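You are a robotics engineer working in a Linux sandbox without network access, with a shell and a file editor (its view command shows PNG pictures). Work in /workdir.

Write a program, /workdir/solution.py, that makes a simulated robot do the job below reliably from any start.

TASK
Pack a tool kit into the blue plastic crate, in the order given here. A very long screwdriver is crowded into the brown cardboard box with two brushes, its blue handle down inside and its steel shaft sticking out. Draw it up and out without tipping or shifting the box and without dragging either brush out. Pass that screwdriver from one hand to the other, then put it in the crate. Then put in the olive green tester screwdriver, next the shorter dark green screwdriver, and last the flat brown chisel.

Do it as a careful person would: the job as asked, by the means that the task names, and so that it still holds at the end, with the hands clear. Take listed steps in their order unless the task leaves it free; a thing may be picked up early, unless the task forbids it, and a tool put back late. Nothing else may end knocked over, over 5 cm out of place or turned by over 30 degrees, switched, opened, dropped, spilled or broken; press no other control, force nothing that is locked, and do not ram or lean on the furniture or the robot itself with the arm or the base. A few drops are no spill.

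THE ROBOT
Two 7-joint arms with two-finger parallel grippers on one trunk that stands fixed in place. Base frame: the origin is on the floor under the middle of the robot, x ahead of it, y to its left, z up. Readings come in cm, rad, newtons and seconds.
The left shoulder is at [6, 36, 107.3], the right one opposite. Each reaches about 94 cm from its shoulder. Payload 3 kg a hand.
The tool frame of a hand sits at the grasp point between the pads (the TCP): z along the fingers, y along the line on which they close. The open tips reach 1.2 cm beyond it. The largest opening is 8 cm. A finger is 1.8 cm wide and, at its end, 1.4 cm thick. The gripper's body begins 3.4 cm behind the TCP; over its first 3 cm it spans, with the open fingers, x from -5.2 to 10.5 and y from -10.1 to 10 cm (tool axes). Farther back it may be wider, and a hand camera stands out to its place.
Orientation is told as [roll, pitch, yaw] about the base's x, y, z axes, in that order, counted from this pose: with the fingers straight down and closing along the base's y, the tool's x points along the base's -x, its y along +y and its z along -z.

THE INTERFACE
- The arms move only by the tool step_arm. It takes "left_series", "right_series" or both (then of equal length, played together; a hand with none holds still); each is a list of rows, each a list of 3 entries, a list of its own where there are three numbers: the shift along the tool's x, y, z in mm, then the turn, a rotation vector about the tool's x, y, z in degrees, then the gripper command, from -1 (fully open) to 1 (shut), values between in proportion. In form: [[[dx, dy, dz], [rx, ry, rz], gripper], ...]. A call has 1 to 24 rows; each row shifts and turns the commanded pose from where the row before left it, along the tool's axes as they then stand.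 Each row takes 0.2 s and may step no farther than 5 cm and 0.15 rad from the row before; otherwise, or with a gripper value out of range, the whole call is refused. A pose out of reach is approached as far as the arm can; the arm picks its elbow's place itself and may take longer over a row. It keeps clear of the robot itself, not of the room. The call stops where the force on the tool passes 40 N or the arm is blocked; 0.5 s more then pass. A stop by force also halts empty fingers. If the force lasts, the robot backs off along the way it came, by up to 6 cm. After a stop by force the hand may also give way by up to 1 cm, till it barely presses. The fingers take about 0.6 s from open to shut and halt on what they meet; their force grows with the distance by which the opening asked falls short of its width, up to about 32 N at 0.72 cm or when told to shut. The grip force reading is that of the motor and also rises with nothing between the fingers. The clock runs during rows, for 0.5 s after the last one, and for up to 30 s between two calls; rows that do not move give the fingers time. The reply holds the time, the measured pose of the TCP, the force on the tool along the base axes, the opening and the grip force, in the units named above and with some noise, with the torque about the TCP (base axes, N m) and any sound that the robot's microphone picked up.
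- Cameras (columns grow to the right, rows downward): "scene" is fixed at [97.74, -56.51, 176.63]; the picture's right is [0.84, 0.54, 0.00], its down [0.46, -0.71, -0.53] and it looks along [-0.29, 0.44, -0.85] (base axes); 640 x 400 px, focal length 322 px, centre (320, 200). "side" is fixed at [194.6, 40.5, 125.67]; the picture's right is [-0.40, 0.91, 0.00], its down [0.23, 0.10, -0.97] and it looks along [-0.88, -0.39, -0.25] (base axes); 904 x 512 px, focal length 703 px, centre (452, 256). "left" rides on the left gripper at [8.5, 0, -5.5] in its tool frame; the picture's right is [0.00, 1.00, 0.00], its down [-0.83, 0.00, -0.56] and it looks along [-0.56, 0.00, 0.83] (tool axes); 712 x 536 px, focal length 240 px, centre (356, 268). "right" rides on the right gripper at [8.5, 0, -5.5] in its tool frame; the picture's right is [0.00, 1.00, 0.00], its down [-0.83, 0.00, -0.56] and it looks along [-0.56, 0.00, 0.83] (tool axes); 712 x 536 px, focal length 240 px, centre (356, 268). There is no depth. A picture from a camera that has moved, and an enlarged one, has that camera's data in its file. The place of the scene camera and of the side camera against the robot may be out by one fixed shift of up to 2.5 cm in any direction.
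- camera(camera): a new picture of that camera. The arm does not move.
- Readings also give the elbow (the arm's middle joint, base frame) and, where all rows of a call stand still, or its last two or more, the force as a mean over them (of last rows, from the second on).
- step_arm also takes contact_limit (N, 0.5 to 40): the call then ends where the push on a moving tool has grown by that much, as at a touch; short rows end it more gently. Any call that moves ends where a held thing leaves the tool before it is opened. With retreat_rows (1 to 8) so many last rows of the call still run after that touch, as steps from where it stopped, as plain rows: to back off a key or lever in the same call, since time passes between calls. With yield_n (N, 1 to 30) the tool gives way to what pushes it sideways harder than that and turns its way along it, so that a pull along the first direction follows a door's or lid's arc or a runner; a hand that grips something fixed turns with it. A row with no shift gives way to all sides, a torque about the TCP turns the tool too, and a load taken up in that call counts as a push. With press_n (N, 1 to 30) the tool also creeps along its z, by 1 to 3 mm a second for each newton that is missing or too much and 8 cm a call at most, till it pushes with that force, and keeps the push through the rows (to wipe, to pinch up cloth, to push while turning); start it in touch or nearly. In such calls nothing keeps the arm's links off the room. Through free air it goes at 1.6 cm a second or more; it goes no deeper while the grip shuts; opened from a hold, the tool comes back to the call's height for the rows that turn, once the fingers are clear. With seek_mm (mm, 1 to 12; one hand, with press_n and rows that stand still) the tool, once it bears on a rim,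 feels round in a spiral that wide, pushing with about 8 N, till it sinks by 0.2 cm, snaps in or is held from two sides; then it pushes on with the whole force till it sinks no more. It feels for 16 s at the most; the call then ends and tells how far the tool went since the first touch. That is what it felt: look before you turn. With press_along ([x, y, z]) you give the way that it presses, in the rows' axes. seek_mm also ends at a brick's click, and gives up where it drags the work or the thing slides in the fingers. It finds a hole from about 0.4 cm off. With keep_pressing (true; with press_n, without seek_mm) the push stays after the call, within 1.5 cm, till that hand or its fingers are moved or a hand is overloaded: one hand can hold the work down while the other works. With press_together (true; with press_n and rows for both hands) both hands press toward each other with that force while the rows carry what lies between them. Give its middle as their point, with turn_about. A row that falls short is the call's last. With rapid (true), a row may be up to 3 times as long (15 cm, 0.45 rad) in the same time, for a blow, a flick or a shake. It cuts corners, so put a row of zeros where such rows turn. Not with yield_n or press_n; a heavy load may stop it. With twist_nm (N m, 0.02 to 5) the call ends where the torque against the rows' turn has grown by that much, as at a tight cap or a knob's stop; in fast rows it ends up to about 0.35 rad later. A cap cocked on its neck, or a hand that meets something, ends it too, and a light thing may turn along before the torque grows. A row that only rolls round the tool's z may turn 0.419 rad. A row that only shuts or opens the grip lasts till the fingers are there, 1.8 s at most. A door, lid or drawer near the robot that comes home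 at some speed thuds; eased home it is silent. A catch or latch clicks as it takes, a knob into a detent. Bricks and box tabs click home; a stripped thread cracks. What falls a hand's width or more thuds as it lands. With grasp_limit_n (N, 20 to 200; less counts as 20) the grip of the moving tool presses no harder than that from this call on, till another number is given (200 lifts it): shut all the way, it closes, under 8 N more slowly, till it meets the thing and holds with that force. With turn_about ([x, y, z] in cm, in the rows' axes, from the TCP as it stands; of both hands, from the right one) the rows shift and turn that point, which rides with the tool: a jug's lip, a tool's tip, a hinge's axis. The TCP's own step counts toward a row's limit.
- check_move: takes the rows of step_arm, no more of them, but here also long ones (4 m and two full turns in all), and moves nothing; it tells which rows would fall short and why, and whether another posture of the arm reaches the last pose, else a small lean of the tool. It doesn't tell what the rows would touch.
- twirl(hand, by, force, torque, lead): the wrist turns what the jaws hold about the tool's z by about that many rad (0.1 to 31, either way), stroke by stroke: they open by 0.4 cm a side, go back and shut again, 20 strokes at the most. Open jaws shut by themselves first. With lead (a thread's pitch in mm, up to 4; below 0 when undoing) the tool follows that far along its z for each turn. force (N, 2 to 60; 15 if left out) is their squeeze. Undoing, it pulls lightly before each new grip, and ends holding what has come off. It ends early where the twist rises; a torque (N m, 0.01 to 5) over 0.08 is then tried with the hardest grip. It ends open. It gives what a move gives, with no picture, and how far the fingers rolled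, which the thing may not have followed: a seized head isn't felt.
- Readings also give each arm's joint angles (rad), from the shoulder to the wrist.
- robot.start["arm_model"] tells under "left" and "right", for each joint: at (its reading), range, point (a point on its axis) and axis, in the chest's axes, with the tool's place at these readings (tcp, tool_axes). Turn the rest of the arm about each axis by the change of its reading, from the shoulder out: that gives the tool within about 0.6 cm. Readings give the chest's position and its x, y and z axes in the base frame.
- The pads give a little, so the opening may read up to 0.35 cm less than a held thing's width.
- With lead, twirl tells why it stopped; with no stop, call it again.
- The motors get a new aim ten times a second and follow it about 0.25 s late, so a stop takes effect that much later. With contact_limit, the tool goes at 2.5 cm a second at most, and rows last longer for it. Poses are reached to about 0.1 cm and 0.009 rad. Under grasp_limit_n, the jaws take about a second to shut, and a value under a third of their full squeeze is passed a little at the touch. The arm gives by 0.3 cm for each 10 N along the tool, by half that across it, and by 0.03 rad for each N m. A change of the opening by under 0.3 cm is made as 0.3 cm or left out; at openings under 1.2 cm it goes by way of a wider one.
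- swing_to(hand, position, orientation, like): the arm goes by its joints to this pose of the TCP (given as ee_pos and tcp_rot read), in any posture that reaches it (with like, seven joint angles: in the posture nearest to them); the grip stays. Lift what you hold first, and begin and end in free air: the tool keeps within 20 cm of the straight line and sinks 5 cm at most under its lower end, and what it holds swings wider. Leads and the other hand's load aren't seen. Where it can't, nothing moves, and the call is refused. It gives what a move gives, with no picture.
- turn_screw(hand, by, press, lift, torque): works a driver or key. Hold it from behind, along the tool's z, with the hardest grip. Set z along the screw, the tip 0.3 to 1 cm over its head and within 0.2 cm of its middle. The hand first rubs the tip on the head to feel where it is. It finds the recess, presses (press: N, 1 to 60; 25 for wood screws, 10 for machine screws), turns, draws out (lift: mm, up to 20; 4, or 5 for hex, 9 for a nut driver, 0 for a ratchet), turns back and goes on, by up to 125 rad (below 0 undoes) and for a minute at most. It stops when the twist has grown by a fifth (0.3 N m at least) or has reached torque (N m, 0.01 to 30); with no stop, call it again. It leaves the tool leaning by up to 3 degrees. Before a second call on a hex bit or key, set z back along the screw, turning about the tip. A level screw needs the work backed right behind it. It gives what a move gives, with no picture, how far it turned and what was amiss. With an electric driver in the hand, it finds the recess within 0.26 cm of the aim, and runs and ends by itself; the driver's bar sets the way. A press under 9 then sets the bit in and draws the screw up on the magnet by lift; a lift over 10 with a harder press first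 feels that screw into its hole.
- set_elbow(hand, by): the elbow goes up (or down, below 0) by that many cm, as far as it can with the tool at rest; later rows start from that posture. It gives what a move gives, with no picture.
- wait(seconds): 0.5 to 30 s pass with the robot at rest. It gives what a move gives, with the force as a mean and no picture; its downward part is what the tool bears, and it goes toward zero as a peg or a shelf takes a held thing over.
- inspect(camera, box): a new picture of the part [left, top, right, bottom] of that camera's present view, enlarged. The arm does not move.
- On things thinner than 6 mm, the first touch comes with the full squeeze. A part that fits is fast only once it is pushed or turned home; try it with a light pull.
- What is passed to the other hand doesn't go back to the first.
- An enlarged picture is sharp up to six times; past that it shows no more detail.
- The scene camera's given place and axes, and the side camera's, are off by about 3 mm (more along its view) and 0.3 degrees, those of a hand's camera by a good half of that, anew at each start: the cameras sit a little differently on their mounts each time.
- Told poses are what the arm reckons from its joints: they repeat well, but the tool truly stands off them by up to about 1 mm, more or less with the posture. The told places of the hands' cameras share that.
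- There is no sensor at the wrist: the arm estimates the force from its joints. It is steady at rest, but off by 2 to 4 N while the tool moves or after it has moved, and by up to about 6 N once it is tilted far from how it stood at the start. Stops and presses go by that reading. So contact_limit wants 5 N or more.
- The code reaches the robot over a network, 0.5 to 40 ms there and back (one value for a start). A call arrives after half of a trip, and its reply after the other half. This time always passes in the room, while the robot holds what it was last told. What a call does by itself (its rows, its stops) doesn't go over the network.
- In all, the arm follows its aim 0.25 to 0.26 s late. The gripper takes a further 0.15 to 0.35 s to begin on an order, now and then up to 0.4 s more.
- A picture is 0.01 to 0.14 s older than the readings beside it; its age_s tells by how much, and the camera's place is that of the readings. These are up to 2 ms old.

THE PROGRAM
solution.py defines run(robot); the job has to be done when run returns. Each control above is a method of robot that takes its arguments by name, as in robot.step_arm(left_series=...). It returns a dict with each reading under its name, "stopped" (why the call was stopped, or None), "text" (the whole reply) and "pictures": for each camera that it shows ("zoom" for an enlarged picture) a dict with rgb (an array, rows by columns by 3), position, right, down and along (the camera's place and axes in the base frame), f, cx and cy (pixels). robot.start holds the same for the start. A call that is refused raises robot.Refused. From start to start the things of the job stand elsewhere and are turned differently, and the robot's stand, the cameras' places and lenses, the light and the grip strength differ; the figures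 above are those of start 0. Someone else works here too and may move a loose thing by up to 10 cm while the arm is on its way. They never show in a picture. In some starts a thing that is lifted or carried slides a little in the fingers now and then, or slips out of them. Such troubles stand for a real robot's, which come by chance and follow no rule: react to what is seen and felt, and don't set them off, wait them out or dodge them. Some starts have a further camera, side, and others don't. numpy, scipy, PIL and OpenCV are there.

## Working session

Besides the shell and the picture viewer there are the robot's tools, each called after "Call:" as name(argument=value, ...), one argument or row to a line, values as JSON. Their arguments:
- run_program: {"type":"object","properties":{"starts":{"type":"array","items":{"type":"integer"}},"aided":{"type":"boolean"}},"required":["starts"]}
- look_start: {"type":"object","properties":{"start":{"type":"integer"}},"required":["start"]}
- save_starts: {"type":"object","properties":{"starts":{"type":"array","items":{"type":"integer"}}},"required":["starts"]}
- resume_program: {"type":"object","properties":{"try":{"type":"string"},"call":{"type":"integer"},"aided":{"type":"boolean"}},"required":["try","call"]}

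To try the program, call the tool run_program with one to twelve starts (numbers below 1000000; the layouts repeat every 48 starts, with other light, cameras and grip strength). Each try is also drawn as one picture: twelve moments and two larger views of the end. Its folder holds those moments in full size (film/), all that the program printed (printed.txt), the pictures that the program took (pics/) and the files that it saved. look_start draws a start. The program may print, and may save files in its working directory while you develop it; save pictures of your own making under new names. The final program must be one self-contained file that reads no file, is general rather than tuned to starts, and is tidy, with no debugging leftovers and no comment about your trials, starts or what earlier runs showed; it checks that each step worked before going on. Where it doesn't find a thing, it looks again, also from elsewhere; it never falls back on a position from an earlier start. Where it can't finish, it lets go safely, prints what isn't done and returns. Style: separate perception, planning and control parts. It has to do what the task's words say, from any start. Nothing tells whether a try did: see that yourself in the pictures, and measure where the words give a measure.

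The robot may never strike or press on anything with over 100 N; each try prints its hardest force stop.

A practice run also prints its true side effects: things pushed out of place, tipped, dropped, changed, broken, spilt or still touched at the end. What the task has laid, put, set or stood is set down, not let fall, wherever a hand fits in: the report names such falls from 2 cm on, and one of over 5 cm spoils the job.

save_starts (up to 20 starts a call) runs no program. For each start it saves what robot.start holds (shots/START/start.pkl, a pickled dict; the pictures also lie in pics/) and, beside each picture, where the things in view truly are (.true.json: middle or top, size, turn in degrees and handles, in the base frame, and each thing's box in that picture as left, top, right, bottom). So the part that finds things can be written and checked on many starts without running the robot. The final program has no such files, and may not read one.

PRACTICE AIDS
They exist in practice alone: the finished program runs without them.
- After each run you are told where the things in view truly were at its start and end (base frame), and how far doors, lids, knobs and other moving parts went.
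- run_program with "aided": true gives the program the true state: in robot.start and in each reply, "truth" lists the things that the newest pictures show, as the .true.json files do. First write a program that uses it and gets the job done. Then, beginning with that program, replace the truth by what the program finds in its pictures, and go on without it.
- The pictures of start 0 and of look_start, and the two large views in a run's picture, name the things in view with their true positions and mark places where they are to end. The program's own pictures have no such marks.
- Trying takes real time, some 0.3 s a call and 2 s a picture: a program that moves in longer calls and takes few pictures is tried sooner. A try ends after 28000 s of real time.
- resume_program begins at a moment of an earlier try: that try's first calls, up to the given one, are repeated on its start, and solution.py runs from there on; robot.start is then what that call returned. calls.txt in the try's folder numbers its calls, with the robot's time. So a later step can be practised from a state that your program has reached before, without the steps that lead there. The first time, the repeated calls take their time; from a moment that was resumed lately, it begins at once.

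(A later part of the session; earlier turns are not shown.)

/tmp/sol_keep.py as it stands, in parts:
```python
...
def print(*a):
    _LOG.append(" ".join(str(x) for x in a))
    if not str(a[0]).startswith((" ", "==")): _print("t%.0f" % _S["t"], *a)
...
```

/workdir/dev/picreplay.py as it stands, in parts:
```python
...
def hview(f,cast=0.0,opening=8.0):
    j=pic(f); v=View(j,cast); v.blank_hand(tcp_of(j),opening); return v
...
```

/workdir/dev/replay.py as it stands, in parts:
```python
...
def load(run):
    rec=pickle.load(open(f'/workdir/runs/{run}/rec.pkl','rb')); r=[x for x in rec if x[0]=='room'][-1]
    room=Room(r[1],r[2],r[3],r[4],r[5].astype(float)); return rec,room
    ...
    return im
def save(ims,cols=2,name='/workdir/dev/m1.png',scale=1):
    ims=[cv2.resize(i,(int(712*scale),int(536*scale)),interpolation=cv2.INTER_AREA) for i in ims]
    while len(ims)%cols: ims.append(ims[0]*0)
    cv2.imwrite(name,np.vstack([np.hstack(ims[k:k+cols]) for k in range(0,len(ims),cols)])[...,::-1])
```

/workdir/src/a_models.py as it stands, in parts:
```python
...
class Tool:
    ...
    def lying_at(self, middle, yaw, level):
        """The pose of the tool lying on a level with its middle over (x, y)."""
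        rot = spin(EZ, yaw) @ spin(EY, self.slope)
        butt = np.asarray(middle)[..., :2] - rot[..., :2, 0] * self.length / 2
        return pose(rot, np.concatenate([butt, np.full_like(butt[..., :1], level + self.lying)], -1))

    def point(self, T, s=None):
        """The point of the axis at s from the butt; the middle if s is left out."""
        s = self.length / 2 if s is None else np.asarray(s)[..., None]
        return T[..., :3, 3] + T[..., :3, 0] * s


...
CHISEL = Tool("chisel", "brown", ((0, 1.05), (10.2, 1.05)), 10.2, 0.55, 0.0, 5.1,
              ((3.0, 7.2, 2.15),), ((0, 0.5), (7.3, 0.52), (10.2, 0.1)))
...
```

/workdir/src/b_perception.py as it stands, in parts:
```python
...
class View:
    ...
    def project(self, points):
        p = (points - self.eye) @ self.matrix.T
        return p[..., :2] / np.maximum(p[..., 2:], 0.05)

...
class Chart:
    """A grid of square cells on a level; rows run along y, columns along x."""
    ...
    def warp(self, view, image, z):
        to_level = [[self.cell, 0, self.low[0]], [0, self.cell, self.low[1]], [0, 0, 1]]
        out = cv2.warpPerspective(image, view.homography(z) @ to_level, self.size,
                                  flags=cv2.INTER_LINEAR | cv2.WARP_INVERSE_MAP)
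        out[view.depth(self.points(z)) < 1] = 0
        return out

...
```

```bash
cd /workdir; sed -n 330,610p src/c_planning.py; cat src/d_control.py
```

```text
        cost += 0.5 * lean(start) ** 2 + nudge.way[2] ** 2 + self.wariness(start) + self.sweep(lying, pushed)
        return cost + 6 * self.litter(bodies[0, :, :FINGERS]) - 0.4 * (gain + (after - before).mean(0))

    def awkwardness(self, hands, tool, T):
        """The cost of the easiest grasp of a tool that lies at T."""
        return min(optimise(lambda p: self.pick_cost(Pick(hand, tool, p), T)[0], self.pick_bounds(tool), self.rng)[1]
                   for hand in hands)

    def nudge(self, hands, tool, T):
        """Of the best pushes at each stretch of a tool, the one after which it is easiest to take."""
        marks, options = tool.length * np.array([-0.3, 0, 0.25, 0.6, 1, 1.3]), []
        for hand, stretch in itertools.product(hands, zip(marks, marks[1:])):
            bounds = [stretch, (-1, 1), (-0.6, 0.6), (2, 7), (-np.pi, np.pi), (-0.9, 0.9), (-0.4, 0.4)]
            way, price = optimise(lambda p: self.nudge_cost(Nudge(hand, tool, p), T), bounds, self.rng, 1.5)
            if price < 90:
                nudge = Nudge(hand, tool, way)
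                options.append((price + min(self.awkwardness(hands, tool, nudge.outcome(T)), 25), nudge))
        if not options:
            raise Setback(f"there is no clear way to take the {tool.name} or to push it")
        return min(options, key=lambda option: option[0])[1]

    # ---- setting down -------------------------------------------------------

    def berth(self, hold, frame, p):
        """The berth for a place (x, y in a frame), heading, roll, dip and gap; and the tool's fall."""
        x, y, yaw, roll, dip, gap_left = p
        tool, gap_left = hold.tool, np.maximum(gap_left, 0)
        rot = spin(EZ, yaw) @ spin(EY, tool.slope + dip) @ spin(EX, roll)
        rot = frame[:3, :3] @ rot @ np.swapaxes(hold.grip[..., :3, :3], -1, -2)
        balls = hold.balls(pose(rot))
        depth = np.maximum(-least(balls, balls[..., 2]), fingertip_depth(rot, hold.width + RELEASE_GAP))
        pos = frame[:3, 3] + np.multiply.outer(x, frame[:3, 0]) + np.multiply.outer(y, frame[:3, 1])
        floor = self.room.floor(pos)
        pos[..., 2] = floor + depth + gap_left
        tcp = pose(rot, pos)
        fall = tool.point(tcp @ hold.grip, tool.balance)[..., 2] - (floor + tool.lying - tool.slope * tool.balance)
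        rise = np.where(self.room.in_crate(pos), CRATE_SIZE[2] - CRATE_FLOOR + 2 - gap_left, LIFT) + SWING * hold.lever
        return Berth(tcp, rise, gap_left), fall

    def berth_cost(self, hold, berth, fall, p):
        poses = np.stack([shifted(berth.tcp, np.multiply.outer(berth.rise * k, EZ)) for k in (0, 0.33, 0.67, 1)])
        opening = hold.width + RELEASE_GAP
        low = np.concatenate([place_balls(berth.tcp, hand_balls(opening)), hold.balls(berth.tcp)], -2)
        cost = strain(self.slacks(hold.hand, poses, opening).min(0), 0.8 * self.tool_clearance(low, hold.tool) + 0.1,
                      4.3 - fall)
        tilt = 0.4 * lean(berth.tcp) ** 2 + (6 if hold.tool.flat else 1.5) * p[3] ** 2 + 3 * p[4] ** 2
        cost += tilt + self.wariness(berth.tcp)
        return cost + 0.5 * np.maximum(fall, 0) ** 2 + 3 * np.maximum(fall - 1.5, 0) + 0.5 * (berth.gap > 0)

    def stow_bounds(self, tool):
        x, y = CRATE_SIZE[:2] / 2 - CRATE_WALL - 3
        roll = 0.3 if tool.flat else 0.6
        return [(-x, x), (-y, y), (-np.pi, np.pi), (-roll, roll), (-0.36, 4.0 / tool.length), (-4, 3)]

    def stow_cost(self, hold, p):
        berth, fall = self.berth(hold, self.room.crate, p)
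        balls = place_balls(inverse(self.room.crate), hold.balls(berth.tcp))
        inside = CRATE_SIZE[:2] / 2 - CRATE_WALL - np.abs(balls[..., :2]) - balls[..., 3:]
        return self.berth_cost(hold, berth, fall, p) + strain(inside.min(-2))

    def stow(self, hold, tcp):
        def cost(p):
            return self.stow_cost(hold, p) + effort_of(tcp, self.berth(hold, self.room.crate, p)[0].tcp)

        hints = [way[3:] for way in self.stowings[hold.tool]]
        best, _ = self.search(cost, self.stow_bounds(hold.tool), f"lay the {hold.tool.name} in the crate", hints)
        return self.berth(hold, self.room.crate, best)[0]

    REST_BOUNDS = [(45, 85), (-30, 30), (-np.pi, np.pi), (-0.1, 0.1), (-0.05, 0.05), (0, 0)]

    def rest_cost(self, hold, p, taker):
        """The cost of laying a tool on the bench for a hand to take it up again from above."""
        berth, fall = self.berth(hold, pose(), p)
        balls, T = hold.balls(berth.tcp), berth.tcp @ hold.grip
        grips = hold.tool.point(T, hold.tool.grip_near(hold.tool.balance * np.array([[0.4], [1.1], [1.9]]))[0])
        again = [self.slacks(taker, hand_pose(grips + EZ, heading(T) + turn), 5.0).min(0) for turn in (0, np.pi)]
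        open_bench = strain(self.room.inland(balls).min(-1) / 4 - 0.5, self.clearance(balls) / 3,
                            self.tool_clearance(balls, hold.tool) / 2,
                            np.where(self.room.in_crate(T[..., :3, 3]), -9, 9))
        cost = self.berth_cost(hold, berth, fall, p) + open_bench + 4 * self.litter(balls)
        return cost + np.minimum(*(strain(s) for s in again))

    def rest(self, hold, tcp, taker):
        def cost(p):
            return self.rest_cost(hold, p, taker) + effort_of(tcp, self.berth(hold, pose(), p)[0].tcp)

        best, _ = self.search(cost, self.REST_BOUNDS, f"lay the {hold.tool.name} on the bench")
        return self.berth(hold, pose(), best)[0]

    # ---- passing from hand to hand ------------------------------------------

    MEETING_BOUNDS = [(45, 80), (-22, 22), (6, 26), (-np.pi, np.pi), (-0.9, 0.9), (-0.9, 0.9), (0, 1)]

    def stowing_grips(self, hand, tool):
        """Grips from which a hand can lay a tool in the crate, and their costs."""
        def grip(p):
            return square_grip(*p[:3])

        def cost(p):
            return self.stow_cost(Hold(hand, tool, grip(p)), p[3:]) + 0.5 * p[2] ** 2 + 1.5 * tool.imbalance(p[0])

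        for effort in (1.0, 3.0):
            found = [optimise(cost, [stretch[:2], (flip, flip), (-0.6, 0.6)] + self.stow_bounds(tool),
                              self.rng, effort, self.stowings[tool]) for stretch in tool.grips for flip in (-1, 1)]
            found = [(way, price) for way, price in found if price < 100]
            if found:
                self.stowings[tool] += [way for way, _ in found]
                return np.array([grip(way) for way, _ in found]), np.array([price for _, price in found])
        raise Setback(f"there is no clear way to lay the {tool.name} in the crate")

    def meeting(self, hold, grips, p):
        """The poses of giver and taker, the taker's hold and its cost, for a place (x, y, height),
        a heading, the two hands' rolls about the tool and a choice among the taker's grips."""
        x, y, height, yaw, giver_roll, taker_roll, choice = p
        choice = np.minimum(choice * len(grips[0]), len(grips[0]) - 1).astype(int)
        taken = Hold(OTHER[hold.hand], hold.tool, grips[0][choice])
        T = pose(spin(EZ, yaw), np.stack([x, y, self.room.level + height], -1)) @ pose(pos=-hold.tool.balance * EX)
        giver = T @ pose(spin(EX, giver_roll)) @ inverse(hold.grip)
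        taker = T @ pose(spin(EX, taker_roll)) @ inverse(taken.grip)
        return giver, taker, taken, grips[1][choice]

    def meeting_cost(self, hold, grips, p):
        giver, taker, taken, cost = self.meeting(hold, grips, p)
        hands, arms = [], []
        for h, tcp in ((hold, giver), (taken, taker)):
            poses = np.stack([tcp, backed(tcp, STAND_OFF)])
            hands.append(place_balls(poses, hand_balls(h.width + 3.5)))
            arms.append(self.arms[h.hand].posture(poses)[0])
            cost = cost + strain(self.slacks(h.hand, poses, h.width + 3.5).min(0) - (0.5, 0, 0.5, 1, 1, 3))
            cost = cost + 0.3 * lean(tcp) ** 2
        bodies = [np.concatenate([hand[..., FINGERS::2, :], arm], -2) for hand, arm in zip(hands, arms)]
        apart = [separation(part, bodies[1 - k][0]) for k in (0, 1) for part in (arms[k][0], bodies[k][1])]
        uncrossed = SIDE[taken.hand] * (backed(taker, 20) - backed(giver, 20))[:, 1, 3]
        balls = hold.balls(giver, SWING)
        cost += strain(separation(hands[0][0], hands[1][0]) / 1.5 - 0.7, np.min(apart, 0) / 2 - 1.5,
                       uncrossed / 8 - 0.5, self.clearance(balls) / 2 - 0.5, self.room.inland(balls).min(-1) / 4,
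                       np.where(self.room.in_crate(balls[..., :3]).any(-1), -9, 9))
        return cost + 0.04 * p[2] + 1.0 * np.cos(p[4] - p[5]) ** 2

    def meet(self, hold, grips, tcp):
        """Where the hands meet: the giver's pose, the taker's, and the hold that the taker gets."""
        def cost(p):
            return self.meeting_cost(hold, grips, p) + effort_of(tcp, self.meeting(hold, grips, p)[0])

        best, _ = self.search(cost, self.MEETING_BOUNDS, f"pass the {hold.tool.name}")
        return self.meeting(hold, grips, best)[:3]

    # ---- looking ------------------------------------------------------------

    def viewpoint(self, hand, now, points, other, flaw):
        """A pose from which a hand's camera has the points in view, and its cost.
        flaw(eye, lines) is the caller's cost for places of the camera and its lines of sight."""
        def cost(tcp):
            eye = carry(tcp, CAMERA_PLACE[None])
            lines = np.linspace(points, eye, 24)[1:]
            body = np.concatenate([place_balls(tcp, HAND[::8]), self.arms[hand].posture(tcp)[0]], -2)
            price = strain(self.slacks(hand, tcp, FULL_OPENING) - (2.5, 0, 1, 3, 3, 6),
                           separation(body, other[::4]) / 3 - 4)
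            price += 20 * (1 - dot(unit(points.mean(0) - eye[:, 0]), tcp[:, :3, :3] @ CAMERA_AIM)[:, 0])
            price += 3 * np.exp(-np.maximum(self.room.distance(lines).min(0), 0) / 1.5).mean(-1)
            return price + flaw(eye[:, 0], lines) + effort_of(now, tcp)

        heights = self.room.level + np.array([14, 48])
        bounds = [(38, 90), (-55, 55), heights, (-np.pi, np.pi), (-1.0, 0.6)]
        best, price = self.search(lambda p: cost(hand_pose(p[:3].T, p[3], p[4])), bounds, "look")
        staying = cost(now[None])[0] - 1.0
        return (now, staying) if staying < price else (hand_pose(best[:3], *best[3:]), price)

    def overlook(self, hand, now, target, other, earlier):
        """A pose that looks down on a place from elsewhere than the earlier eyes did, and its cost."""
        def flaw(eye, _):
            repeats = sum(4 * np.exp(-np.linalg.norm(eye - seen, axis=1) / 12) for seen in earlier)
            return repeats + 6 * (1 + unit(target - eye)[:, 2]) + (np.linalg.norm(target - eye, axis=1) / 20 - 2) ** 2

        return self.viewpoint(hand, now, patch(target, (4, 4))[::2], other, flaw)

    def search_places(self, last_seen):
        """Places at which to look for a tool: where it was last seen, then all over the bench."""
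        places = np.column_stack(combinations((58.0, 84.0), np.arange(-44.0, 45, 22)))
        places = np.vstack([self.room.crate[:2, 3], places[self.room.inland(places) > -5]])
        centre = (60, 0) if last_seen is None else last_seen[:2]
        places = sorted(places, key=lambda place: np.linalg.norm(place - centre))
        return [np.r_[place, self.room.level] for place in [centre] * 2 + places * 2]

    def side_view(self, now, hold, tcp, other):
        """A pose from which the free hand sees the held tool from the side."""
        points = hold.tool.point(tcp @ hold.grip, np.linspace(0, hold.tool.length, 7))

        def flaw(eye, lines):
            rays = points.mean(0) - eye
            hidden = block_distance(lines, backed(tcp, 30), np.array([7, 21, 26.6])).min(0) < 0.5
            return (4 * hidden.mean(-1) + 4 * (1 - np.abs(unit(rays) @ tcp[:3, 1])) ** 2
                    + (np.linalg.norm(rays, axis=1) / 50 - 0.9) ** 2)

        return self.viewpoint(OTHER[hold.hand], now, points, other, flaw)[0]

    # ---- routes -------------------------------------------------------------

    def route_slacks(self, hand, poses, opening, hold, swing, other):
        body = place_balls(poses, hand_balls(opening))
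        if hold:
            body = np.concatenate([body, hold.balls(poses, swing)], -2)
        everything = np.concatenate([body, self.arms[hand].posture(poses)[0]], -2)
        free = [self.clearance(body) - 1.0, self.headroom(body) - 1.0, body[..., 0].min(-1) - 22,
                self.tool_clearance(body, hold and hold.tool) - 0.5, separation(everything, other) - 2.0]
        return np.concatenate([self.slacks(hand, poses, opening), np.stack(free, -1)], -1)

    def hazard(self, hold, poses):
        """How badly a tool would land if it fell: far, by a wall or near the bench's edge."""
        points = hold.tool.point(poses @ hold.grip, np.linspace(0, hold.tool.length, 5)[:, None])
        height = points[..., 2].mean(0) - self.room.level
        points[..., 2] = self.room.level + 2
        crowded = np.exp(-np.maximum(self.room.distance(points), 0) / 5).mean(0)
        return 0.04 * height + 1.5 * crowded + 2 * np.exp(-np.maximum(self.room.inland(points[1]), 0) / 5)

    def exits(self, end, slacks):
        """Pairs of places by which a hand gets out from under something: first aside, then up."""
        aside = end + self.rng.uniform((-12, -12, 0, 0, 0, -0.8), (12, 12, 8, 0, 0, 0.8), (120, 6))
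        up = aside.copy()
        up[:, 2] = max(self.room.level + 34, end[2] + 10)
        ways = np.concatenate([np.linspace(end, aside, 6), np.linspace(aside, up, 10)])
        best = np.argsort(strain(np.min([slacks(stage) for stage in ways], 0)))[:4]
        return np.vstack([aside[best], up[best]])

    def way_points(self, a, b, count):
        """The two ends of a route, places above them, and places strewn about between them."""
        heights = np.arange(min(a[2], b[2]), max(a[2], b[2], self.room.level + 45), 3.0)
        above = [np.r_[c[:2], z, c[3:]] for c in (a, b) for z in (*heights, a[2], b[2]) if z > c[2] + 1]
        shares = np.clip(self.rng.uniform(-0.4, 1.4, (count, 2)), 0, 1)
        strewn = a + (b - a) * np.repeat(shares, 3, axis=1)
        strewn[:, :2] += self.rng.normal(0, 10, (count, 2)) * (self.rng.random((count, 1)) < 0.7)
        strewn[:, 2] = self.rng.choice(heights, count)
        return np.vstack([a, b, *above, strewn])

    def blocked_legs(self, poses):
        """For each pair of poses, whether the straight way between them leads the palm into something."""
        palms = backed(poses, 7)[:, :3, 3].astype(np.float32)
        return self.room.distance(np.linspace(palms[:, None], palms, 16)[1:-1]).min(0) < 2.8

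    def route(self, hand, start, goal, opening, hold, other):
        """Poses that lead a hand, with what it holds, to a goal and keep it clear of all."""
        def roll_to_spare(end):
            return min(self.arms[hand].posture(from_coordinates(np.linspace(a, end, 90)))[1][:, 1].min(), 0)

        def slacks(c):
            nearness = np.clip(1.3 - np.linalg.norm(c[:, :3] - [[a[:3]], [b[:3]]], axis=-1) / 10, 0, 1)
            return (self.route_slacks(hand, from_coordinates(c), opening, hold, swing, other)
                    + (nearness[..., None] * allowance[:, None]).max(0))

        def leg_strain(i, j):
            return strain(slacks(np.linspace(points[i], points[j], int(sizes[i, j] / 2.5) + 2)).min(0)[None])[0]

        a, b = coordinates(start), coordinates(goal)
        turn = wrap(b[5] - a[5])
        b = max((np.r_[b[:5], a[5] + t] for t in (turn, turn - np.copysign(2 * np.pi, turn))), key=roll_to_spare)
        for count, ends, swing in ((150, (), SWING), (0, (a, b), SWING), (20, (a, b), SWING / 2), (0, (a, b), 0)):
            at_ends = self.route_slacks(hand, np.stack([start, goal]), opening, hold, swing, other)
            allowance = np.maximum(0.6 - at_ends, 0)
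            points = np.vstack([self.way_points(a, b, count), *(self.exits(end, slacks) for end in ends)])
            crowding = strain(slacks(points))
            points, crowding = points[crowding < 100], crowding[crowding < 100]
            poses = from_coordinates(points)
            sizes = leg_size(points[:, None], points) @ (1, max(hold.lever, 12) if hold else 12)
            rates = 0.02 + 0.04 * (self.hazard(hold, poses) if hold else 0 * crowding)
            path = cheapest_path(0.3 + sizes * (rates[:, None] + rates) / 2,
                                 np.maximum(crowding[:, None], crowding) + 100 * self.blocked_legs(poses), leg_strain)
            if path:
                break
        else:
            raise Setback(f"there is no clear route for the {hand} hand")
        return [from_coordinates(c) for p, q in zip(points[path], points[path[1:]])
                for c in np.linspace(p, q, int(abs(q[5] - p[5]) / 2.2) + 2)[1:]]


# =============================================================================
# Control
# =============================================================================

class Rig:
    """Moves the arms, works the grippers and takes pictures; keeps the newest readings."""
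    MOST_ROWS = 24
    TOUCH = 7.0

    def __init__(self, robot):
        self.robot, self.reading = robot, robot.start
        chest = pose(np.array(robot.start["chest axes"]).T, robot.start["chest position"])
        self.arms = {hand: Arm(hand, robot.start["arm_model"][hand], chest) for hand in SIDE}
        self.asked = {hand: FULL_OPENING for hand in SIDE}
        self.mishaps = []
        self.casts = dict.fromkeys((*SIDE, "scene"), 0.0)
        self.casts = {camera: colour_cast(self.view(camera, robot.start)) for camera in self.casts}
        self.first_views = {camera: self.view(camera, robot.start) for camera in self.casts}
        self.first_poses = {hand: self.tcp(hand) for hand in SIDE}

    def tcp(self, hand):
        rot = Rotation.from_euler("xyz", self.reading[hand + "_tcp_rot"]).as_matrix()
        return pose(rot @ FINGERS_DOWN, self.reading[hand + "_ee_pos"])

    def opening(self, hand):
        return self.reading[hand + "_gripper_width"]

    def body(self, hand):
        return self.arms[hand].body(self.tcp(hand), self.opening(hand))

    def view(self, camera, reply):
        """A camera's picture in a reply, with the robot masked out."""
        pictures = reply["pictures"]
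        view = View(pictures["zoom" if "zoom" in pictures else camera], self.casts[camera])
        for hand in SIDE:
            if hand == camera:
                view.blank_hand(self.tcp(hand), self.opening(hand))
            else:
                view.blank_balls(view.clear, self.body(hand) + (0, 0, 0, 0 if camera in SIDE else 2))
        return view

    def look(self, camera):
        return self.view(camera, self.robot.camera(camera=camera))

    def look_closely(self, hand, points):
        """A view from a hand's camera, enlarged to show the given points."""
        first, since = self.first_views[hand], self.first_poses[hand] @ inverse(self.tcp(hand))
        size = np.array(first.size)
        pixels = np.clip(first.project(carry(since, points)), 0, size)
        extent = size * np.clip((np.ptp(pixels, axis=0) / size).max(), 0.17, 0.95)
        corner = np.clip((pixels.min(0) + pixels.max(0) - extent) / 2, 0, size - extent)
        box = np.r_[corner, corner + extent].astype(int).tolist()
        return self.view(hand, self.robot.inspect(camera=hand, box=box))

    def rows(self, hand, poses):
        """The rows that lead a hand from the first of the poses through the others."""
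        steps = inverse(poses[:-1]) @ poses[1:]
        turns = Rotation.from_matrix(steps[:, :3, :3]).as_rotvec(degrees=True)
        grip = 1 - 2 * self.asked[hand] / FULL_OPENING
        return [[(10 * step[:3, 3]).tolist(), turn.tolist(), grip] for step, turn in zip(steps, turns)]

    def leg(self, hand, goal):
        """Coordinates of the hand as it stands and of a goal, less than a half turn apart."""
        start, goal = coordinates(self.tcp(hand)), coordinates(goal)
        goal[5] = start[5] + wrap(goal[5] - start[5])
        return start, goal

    def command(self, control, **arguments):
        """Calls a control of the robot and tells why it was stopped, if it was."""
        try:
            self.reading = control(**arguments)
        except self.robot.Refused as refusal:
            raise Setback(f"a move was refused: {refusal}") from refusal
        return self.reading["stopped"]

    def send(self, series, **limits):
        return self.command(self.robot.step_arm, **{hand + "_series": rows for hand, rows in series.items()}, **limits)

    def settle(self):
        """Lets the arms come fully to rest."""
        self.command(self.robot.wait, seconds=0.5)

    def stray(self, hand):
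        """How far an elbow is from where the arm's model has it."""
        return np.linalg.norm(self.body(hand)[Arm.ELBOW, :3] - self.reading[hand + "_elbow"])

    def lift_elbow(self, hand):
        if self.stray(hand) > 6:
            with suppress(Setback):
                self.command(self.robot.set_elbow, hand=hand, by=30)

    def unwind(self, hand):
        """Rolls a hand to the middle of its last joint's range."""
        model = self.robot.start["arm_model"][hand]
        way = np.sign(np.dot(model["axis"][6], model["tool_axes"][2]))
        by = way * (np.mean(model["range"][6]) - self.reading[hand + "_joint angles"][6])
        self.glide({hand: self.tcp(hand) @ pose(spin(EZ, by))})

    def resume_posture(self, hand):
        """Takes an arm by its joints to the kind of posture that it started in; the hand ends where it is."""
        like = [*self.robot.start[hand + "_joint angles"][:6], self.reading[hand + "_joint angles"][6]]
        self.command(self.robot.swing_to, hand=hand, position=self.reading[hand + "_ee_pos"],
                     orientation=self.reading[hand + "_tcp_rot"], like=like)

    def glide(self, goals, pace=1.0):
        """Takes one hand or both straight to their goals, easing in and out."""
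        while True:
            legs = {hand: self.leg(hand, goal) for hand, goal in goals.items()}
            need = max(np.max(leg_size(*leg) / (3.0, 0.095)) for leg in legs.values()) / pace + 1
            parts = int(np.ceil(need / self.MOST_ROWS))
            t = np.linspace(0, 1, int(np.ceil(need / parts)) + 1)[:, None]
            poses = {hand: from_coordinates(a + (b - a) * t * t * (3 - 2 * t) / parts) for hand, (a, b) in legs.items()}
            stopped = self.send({hand: self.rows(hand, poses[hand]) for hand in goals})
            if stopped:
                raise Setback(f"a move was stopped: {stopped}")
            for hand in goals:
                distance, angle = gap(self.tcp(hand), poses[hand][-1])
                if distance > 1.5 or angle > 0.12:
                    raise Setback(f"the {hand} hand fell short")
            if parts == 1:
                return

    def feel(self, hand, goal, step=0.5):
        """Takes a hand slowly toward a goal; tells why it stopped on the way, if it did."""
        a, b = self.leg(hand, goal)
        count = np.clip(np.ceil(np.max(leg_size(a, b) / (step, 0.05))), 1, self.MOST_ROWS)
        poses = from_coordinates(np.linspace(a, b, int(count) + 1))
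        opening = self.opening(hand)
        stopped = self.send({hand: self.rows(hand, poses)}, contact_limit=self.TOUCH)
        if self.opening(hand) < 0.75 * opening and not self.asked[hand]:
            raise Setback(f"the {hand} hand lost what it held")
        return stopped

    def creep(self, hand, goal, tolerance=0.25):
        """Takes a hand slowly to a goal and tells whether it got there. A touch that holds it up
        twice running, farther from the goal than the tolerance, is a setback."""
        for _ in range(4):
            before = gap(self.tcp(hand), goal)[0]
            stopped = self.feel(hand, goal)
            left = gap(self.tcp(hand), goal)[0]
            if left < (0.25 if stopped else 0.5):
                return True
            if before - left < 0.5:
                break
        if left > tolerance:
            self.mishaps.append(goal)
            raise Setback(f"the {hand} hand was held up {left:.1f} cm short")
        return False

    def touch_down(self, hand, goal, early=0.0):
        """Brings a hand down to where it should touch; tells how much higher it did, or None."""
        if self.creep(hand, shifted(goal, 0.9 * EZ), early) and not self.feel(hand, shifted(goal, -1.5 * EZ), 0.1):
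            return None
        return self.tcp(hand)[2, 3] - goal[2, 3]

    def pinch(self, hold, tolerance):
        """Shuts the fingers for a hold. They stop short at first, so as not to squeeze something
        thinner; if the width is wrong, they open again and that is a setback."""
        hand, opening = hold.hand, self.asked[hold.hand]
        for stage in (max(hold.least_width - 0.8, 0), 0):
            self.grip(hand, stage)
            found = self.opening(hand)
            if not hold.least_width - 0.45 < found < hold.width + tolerance + 2 * (stage > 0):
                self.grip(hand, opening)
                raise Setback(f"the {hand} hand closed to {found:.1f} cm, not to {hold.width:.1f} cm")

    def grip(self, hand, opening):
        self.asked[hand] = float(np.clip(opening, 0, FULL_OPENING))
        self.send({hand: self.rows(hand, np.array([self.tcp(hand)] * 2))})
```

```bash
cd /workdir; cat dev/t_edge.py; cat dev/t_sight.py; cat dev/x_force.py; cat dev/x_log.py; cat dev/picreplay.py; ps aux | grep python | head; wc -l /tmp/s0_old.txt; cat /tmp/s0_old.txt
```

```text
from picreplay import *
casts,views,pts,room=survey('048_start1051')
d='/workdir/runs/048_start1051/pics/'
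T=CHISEL.lying_at(np.array([56.2,-28.7]),np.radians(91),room.level)
for f in sorted(glob.glob(d+'*.png')):
    n=os.path.basename(f)[:-4]
    if int(n[:3])<186 or 'scene' in n: continue
    j=pic(f); v=hview(f,casts['left'],8.0 if 'zoom' in n else 4.8)
    px=v.project(CHISEL.point(T))
    vis=(px>0).all() and (px<v.size).all()
    ss=sight_tool([v],room,CHISEL,CHISEL.point(T),28)
    there=fit_lying(v,v.open_to_bench(room),room,CHISEL,T)
    print(n,'vis' if vis else '   ','there %.2f e%.2f'%(there.score,there.edges),CHISEL.point(there.pose)[:2],[('%.2f'%s.score,CHISEL.point(s.pose)[:2].round(1).tolist()) for s in ss[:2]],flush=True)
from replay import *
from collections import Counter
C=Counter()
for f in sorted(glob.glob('/workdir/runs/0[34]*_start*/rec.pkl'))[int(sys.argv[1])::2]:
    run=f.split('/')[3]
    if int(run[:3])<34: continue
    rec,room=load(run)
    for i,x in enumerate([x for x in rec if x[0]=='sight'][:10]):
        if not x[7]: continue
        setroom(room,x[2]); t=TOOLS[x[3]]
        s=sight_tool([mkview(v) for v in x[1]],room,t,x[4],x[5])
        ok=s and s[0].score>LEAST_SCORE
        d=np.linalg.norm((t.point(s[0].pose)-x[7][0])[:2]) if s else 99
        k=('hit' if d<2 else 'FALSE') if ok else 'miss'
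        C[t.name[:5],'survey' if i<4 else 'later',k]+=1
        if k=='FALSE' or (k=='miss' and i<4): print(run,i,t.name,k,[(t.point(q.pose)[:2],round(float(q.score),2)) for q in s[:2]],x[7],flush=True)
print(sorted(C.items()))
# dev only: push the crate with the robot before packing; let go of small tools over the crate once
_pack = Job.pack
def _shove_crate(self):
    rig, room = self.rig, self.room
    C = room.crate.copy(); way = C[:3, 1] * np.sign(C[1, 1])
    if abs(C[1, 0]) > abs(C[1, 1]): way, half = C[:3, 0] * np.sign(C[1, 0]), 20
    else: half = 15
    side = np.cross(way, EZ); side *= -np.sign(side[0])
    p = C[:3, 3] - way * (half + 2.5) + side * 4 + EZ * 15.2
    yaw = wrap(2 * np.arctan2(way[1], way[0]) + np.pi) / 2
    self.park("right"); rig.grip("left", 0.5)
    self.travel("left", hand_pose(p + EZ * 9, yaw)); rig.glide({"left": hand_pose(p, yaw)})
    rig.glide({"left": hand_pose(p + way * 7, yaw)}, 0.2); rig.glide({"left": hand_pose(p + way * 5 + EZ * 14, yaw)}); rig.grip("left", 8)
    self.park("left")
def _pack2(self, tool):
    if tool is LONG: _shove_crate(self)
    _pack(self, tool)
Job.pack = _pack2
_sd = Job.set_down; _done = set()
def _set_down(self, berth):
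    h = self.hold
    if h.tool not in _done and self.room.in_crate(berth.tcp[:3, 3]):
        _done.add(h.tool); self.rig.creep(h.hand, shifted(berth.tcp, 11 * EZ))
        self.rig.grip(h.hand, 5); self.rig.grip(h.hand, 0); self.check_hold()
    return _sd(self, berth)
Job.set_down = _set_down
import pickle as _pk, time as _tm, functools as _ft, traceback as _tb
np.set_printoptions(precision=2, suppress=True, linewidth=200)
_print = print
_LOG = []
def print(*a):
    _LOG.append(" ".join(str(x) for x in a))
    if not str(a[0]).startswith((" ", "==")): _print("t%.0f" % _S["t"], *a)
_S = {"n": 0, "rec": [], "truth": None}
class _Proxy:
    def __init__(s, r): s._r = r; s.start = r.start; _S["truth"] = r.start.get("truth"); _S["t"] = r.start["t"]
    def __getattr__(s, name):
        f = getattr(s._r, name)
        if name == "Refused": return f
        def call(**kw):
            r = f(**kw); _S["n"] += 1
            if r.get("truth"): _S["truth"] = r["truth"]
            if "t" in r: _S["t"] = r["t"]
            if name == "step_arm":
                for h in SIDE:
                    if h + "_series" in kw:
                        print("    #%d t%.0f %s %dr%s" % (_S["n"], r["t"], h[0], len(kw[h + "_series"]), " c" if "contact_limit" in kw else ""),
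                              r[h + "_ee_pos"], np.round(r[h + "_tcp_rot"], 2), "w", r[h + "_gripper_width"], "F", r[h + "_ft_force"], (r["stopped"] or "")[:110],
                              [l[:200] for l in r["text"].splitlines() if "sound" in l.lower() or "heard" in l.lower() or "out of reach" in l] or "")
                        if "contact_limit" not in kw and hasattr(_S.get("rig"), "arms") and len(kw[h + "_series"]) > 3:
                            T = pose(Rotation.from_euler("xyz", r[h + "_tcp_rot"]).as_matrix() @ FINGERS_DOWN, r[h + "_ee_pos"])
                            _S["rec"].append(("posture", h, T, r[h + "_joint angles"], r[h + "_elbow"]))
            elif name in ("camera", "inspect"): print("    #%d %s" % (_S["n"], name), kw)
            else: print("    #%d %s" % (_S["n"], name), kw, r["stopped"])
            return r
        return call
def _slim(v):
    return dict(eye=v.eye, matrix=v.matrix, focal=v.focal, rgb=cv2.imencode(".png", v.rgb)[1], clear=np.packbits(v.clear > 0), cast=getattr(v, "cast", 0))
_vi = View.__init__
def _vinit(self, picture, cast=0.0): _vi(self, picture, cast); self.cast = cast
View.__init__ = _vinit
def _true(tool):
    for t in _S["truth"] or []:
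        n = t["name"]
        if (n == "screwdriver" and tool is (LONG if t["size"][0] > 20 else SHORT)) or (n == "tester screwdriver" and tool is TESTER) or (n == "cold chisel" and tool is CHISEL):
            return t["centre"], t["yaw"], t["tilt"]
def _wrap(owner, name, after=None):
    f = owner[name] if isinstance(owner, dict) else getattr(owner, name)
    @_ft.wraps(f)
    def g(*a, **k):
        t0 = _tm.process_time()
        if after is None: print("==", name, *[x.name for x in a if isinstance(x, Tool)])
        out = f(*a, **k)
        if after: after(out, _tm.process_time() - t0, *a, **k)
        return out
    if isinstance(owner, dict): owner[name] = g
    else: setattr(owner, name, g)
def _desc(tool, s): return "%s %.0f s%.2f e%.2f v%.2f" % (tool.point(s.pose), np.degrees(heading(s.pose)), s.score, s.edges, s.shown)
def _a_sight(out, dt, views, room, tool, centre, span, expected=None):
    print("  sight", tool.name, " | ".join(_desc(tool, s) for s in out[:3]), "true", _true(tool), "%.1fs" % dt)
    _S["rec"].append(("sight", [_slim(v) for v in views], dict(level=room.level, crate=room.crate.copy(), tools={t.name: T.copy() for t, T in room.tools.items()}), tool.name, centre, span, expected, _true(tool)))
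def _a_again(out, dt, view, room, tool, T):
    print("  again", tool.name, " | ".join(_desc(tool, s) for s in out[:3]), "expected", tool.point(T), "true", _true(tool), "%.1fs" % dt)
    _S["rec"].append(("again", [_slim(view)], dict(level=room.level, crate=room.crate.copy(), tools={t.name: T.copy() for t, T in room.tools.items()}), tool.name, T, _true(tool)))
_wrap(globals(), "sight_again", _a_again)
def _a_held(out, dt, view, hold, tcp, *a):
    views = [view]
    if out is not None: print("  held", hold.tool.name, "expected", hold.tool.point(tcp @ hold.grip), "seen", _desc(hold.tool, out), "turn %.1f" % np.degrees(gap(out.pose, tcp @ hold.grip)[1]), "true", _true(hold.tool), "%.1fs" % dt)
    _S["rec"].append(("held", [_slim(v) for v in views], hold.hand, hold.tool.name, hold.grip.copy(), tcp, _true(hold.tool)))
_ll = Job.last_look
def _last_look(self, hand, tool, T):
    f = globals()["fit_lying"]
    def g(view, mask, room, tool, T):
        out = f(view, mask, room, tool, T)
        print("  last", tool.name, _desc(tool, out), "expected", tool.point(T), "true", _true(tool))
        _S["rec"].append(("last", [_slim(view)], dict(level=room.level, crate=room.crate.copy(), tools={t.name: T.copy() for t, T in room.tools.items()}), tool.name, T, _true(tool)))
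        return out
    globals()["fit_lying"] = g
    try: return _ll(self, hand, tool, T)
    finally: globals()["fit_lying"] = f
Job.last_look = _last_look
def _a_room(room, dt, *a):
    print("  room level %.2f crate" % room.level, room.crate[:2, 3], "%.1f" % np.degrees(heading(room.crate)), "box", None if room.box is None else (room.box[:2, 3], round(np.degrees(heading(room.box)))), len(room.clutter), "%.0fs" % dt)
    _S["rec"].append(("room", room.level, room.outline, room.crate.copy(), None if room.box is None else room.box.copy(), room.clutter.astype(np.float32)))
_wrap(globals(), "sight_tool", _a_sight); _wrap(globals(), "sight_held", _a_held); _wrap(globals(), "build_room", _a_room)
def _a_stand(out, dt, views, room, tool, T):
    print("  standing", _desc(tool, out), "axis", out.pose[:3, 0], "true", _true(tool), "%.1fs" % dt)
    if _S.get("stood") is not views[0]: _S["rec"].append(("standing", [_slim(v) for v in views], T, _true(tool)))
    _S["stood"] = views[0]
_wrap(globals(), "fit_standing", _a_stand)
def _a_same(out, dt, view, earlier, points):
    pixels = view.project(points); pixels = pixels[sample(view.clear * earlier.clear, pixels) > 0.99]
    print("  unchanged", out, len(pixels), len(pixels) > 5 and np.corrcoef([sample(v.log, pixels).ravel() for v in (view, earlier)])[0, 1])
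_wrap(globals(), "unchanged", _a_same)
for _n in ("fetch", "draw_out", "push", "untangle", "hand_over", "stow", "lay_nearer", "recover", "finish"): _wrap(Job, _n)
_wrap(Planner, "search", lambda out, dt, s, c, b, what, *h: print("  plan", what, out[0], "cost %.1f %.1fs" % (out[1], dt)))
_wrap(Planner, "nudge", lambda out, dt, *a: print("  plan nudge", out.hand, out.way, "%.1fs" % dt))
_wrap(Planner, "route", lambda out, dt, s, hand, *a: print("  route", hand, len(out), "%.1fs" % dt))
def _a_moved(out, dt, job):
    print("  crate moved", out, "%.1fs" % dt, "match %.2f" % _S.get("match", -1), [(t["name"], t.get("centre")) for t in _S["truth"] or [] if t["name"] in ("box", "plastic crate")])
_wrap(Job, "crate_moved", _a_moved); _wrap(globals(), "crate_match", lambda out, dt, *a: _S.update(match=out))
_wrap(Rig, "__init__", lambda out, dt, s, r: _S.update(rig=s))
_run = run
def run(robot):
    try: _run(_Proxy(robot))
    except Exception: print(_tb.format_exc())
    _pk.dump(_S["rec"], open("rec.pkl", "wb"))
    open("log.txt", "w").write("\n".join(_LOG) + "\n")
"""rebuild views from a try's pics/ folder"""
import sys,json,glob,os
sys.path.insert(0,'/workdir/dev')
from replay import *
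from PIL import Image
def pic(f):
    j=json.load(open(f[:-4]+'.json')); j['rgb']=np.array(Image.open(f).convert('RGB')); return j
def tcp_of(j):
    r,d,a=(np.array(j[k]) for k in('right','down','along'))
    B=np.c_[r,d,a]; Bt=np.c_[[0,1,0],[-0.83,0,-0.56],[-0.56,0,0.83]]
    R=Rotation.from_matrix(B@np.linalg.inv(Bt)).as_matrix()
    return pose(R,np.array(j['position'])-R@[8.5,0,-5.5])
def hview(f,cast=0.0,opening=8.0):
    j=pic(f); v=View(j,cast); v.blank_hand(tcp_of(j),opening); return v
def survey(run):
    d=f'/workdir/runs/{run}/pics/'
    casts={h:colour_cast(hview(d+f'000_{h}.png')) for h in SIDE}
    views={h:[hview(f,casts[h]) for f in sorted(glob.glob(d+f'*_{h}.png'))[1:6]] for h in SIDE}
    for h in SIDE:
        for k,v in enumerate(views[h]):
            o=tcp_of(pic(sorted(glob.glob(d+f'*_{OTHER[h]}.png'))[1+k]))
            v.blank_balls(v.clear,place_balls(o,HAND))
    points,colours=zip(*(stereo_cloud(c[-1],c[:-1]) for c in views.values()))
    return casts,views,np.vstack(points),build_room(np.vstack(points),np.vstack(colours),views['left'][::2]+views['right'][-1:])
agent    13656  0.0  0.0   4320  2680 ?        S    17:33   0:00 grep python
1 /tmp/s0_old.txt
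037_start210 8 chisel FALSE [(array([87.4 , 30.41]), 0.36), (array([95.76, 21.17]), 0.0)] ([85.3, 29.4, 76.7], -150.0, 1)
```

```bash
cd /workdir; cat dev/replay.py; ls runs/048_start1051/pics/*.png | sed 's/.*\///' | tr '\n' ' '; cat > dev/t_edge2.py <<'E'
from picreplay import *
import pickle
casts,room=pickle.load(open('/workdir/dev/r1051.pkl','rb'))
d='/workdir/runs/048_start1051/pics/'
T=CHISEL.lying_at(np.array([56.2,-28.7]),np.radians(91),room.level)
tiles=[]
for f in sorted(glob.glob(d+'*.png')):
    n=os.path.basename(f)[:-4]
    if int(n[:3])<186 or 'scene' in n: continue
    v=hview(f,casts['left'],8.0 if 'zoom' in n else 4.8)
    px=v.project(CHISEL.point(T))
    if not ((px>0).all() and (px<v.size).all()): continue
    ch=Chart((46,-39),(66,-19),0.075)
    im=ch.warp(v,v.rgb,room.level+2)
    cv2.putText(im,n,(4,14),0,0.5,(255,0,0),1)
    tiles.append(im)
print(len(tiles))
while len(tiles)%5: tiles.append(tiles[0]*0)
Image.fromarray(np.vstack([np.hstack(tiles[i:i+5]) for i in range(0,len(tiles),5)])).save('/workdir/dev/m1.png')
E
dev/py dev/t_edge2.py
```

```text
"""helpers to replay rec.pkl perception records"""
import sys,pickle,glob
sys.path.insert(0,'/workdir/dev')
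import core
from core import *
np.set_printoptions(precision=2,suppress=True,linewidth=200)
TOOLS={t.name:t for t in KIT}
def mkview(d):
    v=View.__new__(View); v.rgb=cv2.imdecode(d['rgb'],1); v.eye,v.matrix,v.focal=d['eye'],d['matrix'],d['focal']; v.size=v.rgb.shape[1::-1]
    v.log=np.log(cv2.GaussianBlur(v.rgb.astype(np.float32),(0,0),0.7)+12)-d['cast']
    v.clear=np.unpackbits(d['clear'])[:v.rgb.shape[0]*v.rgb.shape[1]].reshape(v.rgb.shape[:2]).astype(np.float32); return v
def load(run):
    rec=pickle.load(open(f'/workdir/runs/{run}/rec.pkl','rb')); r=[x for x in rec if x[0]=='room'][-1]
    room=Room(r[1],r[2],r[3],r[4],r[5].astype(float)); return rec,room
def setroom(room,d):
    room.relevel(d['level']-room.level); room.crate=d['crate'].copy(); room.tools={TOOLS[k]:T for k,T in d['tools'].items()}
def overlay(view,tool,T,mask=None,col=(255,0,255),im=None):
    if im is None:
        im=view.rgb.copy(); 
        if mask is not None: im[mask<0.5]=im[mask<0.5]//2+40
    for p in view.project(tool_outline(tool)(T,view.eye).points):
        if np.abs(p).max()<3000: cv2.circle(im,(int(p[0]),int(p[1])),1,col,-1)
    return im
def save(ims,cols=2,name='/workdir/dev/m1.png',scale=1):
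    ims=[cv2.resize(i,(int(712*scale),int(536*scale)),interpolation=cv2.INTER_AREA) for i in ims]
    while len(ims)%cols: ims.append(ims[0]*0)
    cv2.imwrite(name,np.vstack([np.hstack(ims[k:k+cols]) for k in range(0,len(ims),cols)])[...,::-1])
000_left.png 000_right.png 000_scene.png 000_side.png 003_left.png 004_right.png 008_left.png 009_right.png 012_left.png 013_right.png 017_left.png 018_right.png 021_left.png 022_right.png 023_zoom.png 025_zoom.png 031_left.png 037_left.png 043_zoom.png 049_right.png 055_right.png 069_zoom.png 077_scene.png 083_scene.png 084_zoom.png 085_scene.png 087_scene.png 088_zoom.png 096_left.png 097_scene.png 101_left.png 107_left.png 111_scene.png 115_scene.png 122_left.png 123_scene.png 127_left.png 133_left.png 137_scene.png 141_scene.png 145_zoom.png 149_left.png 155_left.png 159_scene.png 161_scene.png 168_left.png 169_scene.png 172_left.png 177_left.png 182_scene.png 188_zoom.png 193_zoom.png 196_zoom.png 199_zoom.png 202_left.png 206_zoom.png 209_zoom.png 213_zoom.png 216_zoom.png 220_zoom.png 223_left.png 227_zoom.png 231_zoom.png 235_zoom.png 238_zoom.png 242_left.png 245_zoom.png 249_zoom.png 252_zoom.png 256_zoom.png 260_left.png 263_zoom.png 268_zoom.png 271_zoom.png 274_zoom.png 278_left.png 283_zoom.png 286_zoom.png 290_zoom.png 293_zoom.png 296_left.png 301_zoom.png 304_zoom.png 308_zoom.png 311_zoom.png 314_zoom.png 318_zoom.png 321_zoom.png 325_zoom.png 328_zoom.png 331_zoom.png 335_zoom.png 338_zoom.png 341_zoom.png 344_zoom.png 37
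```

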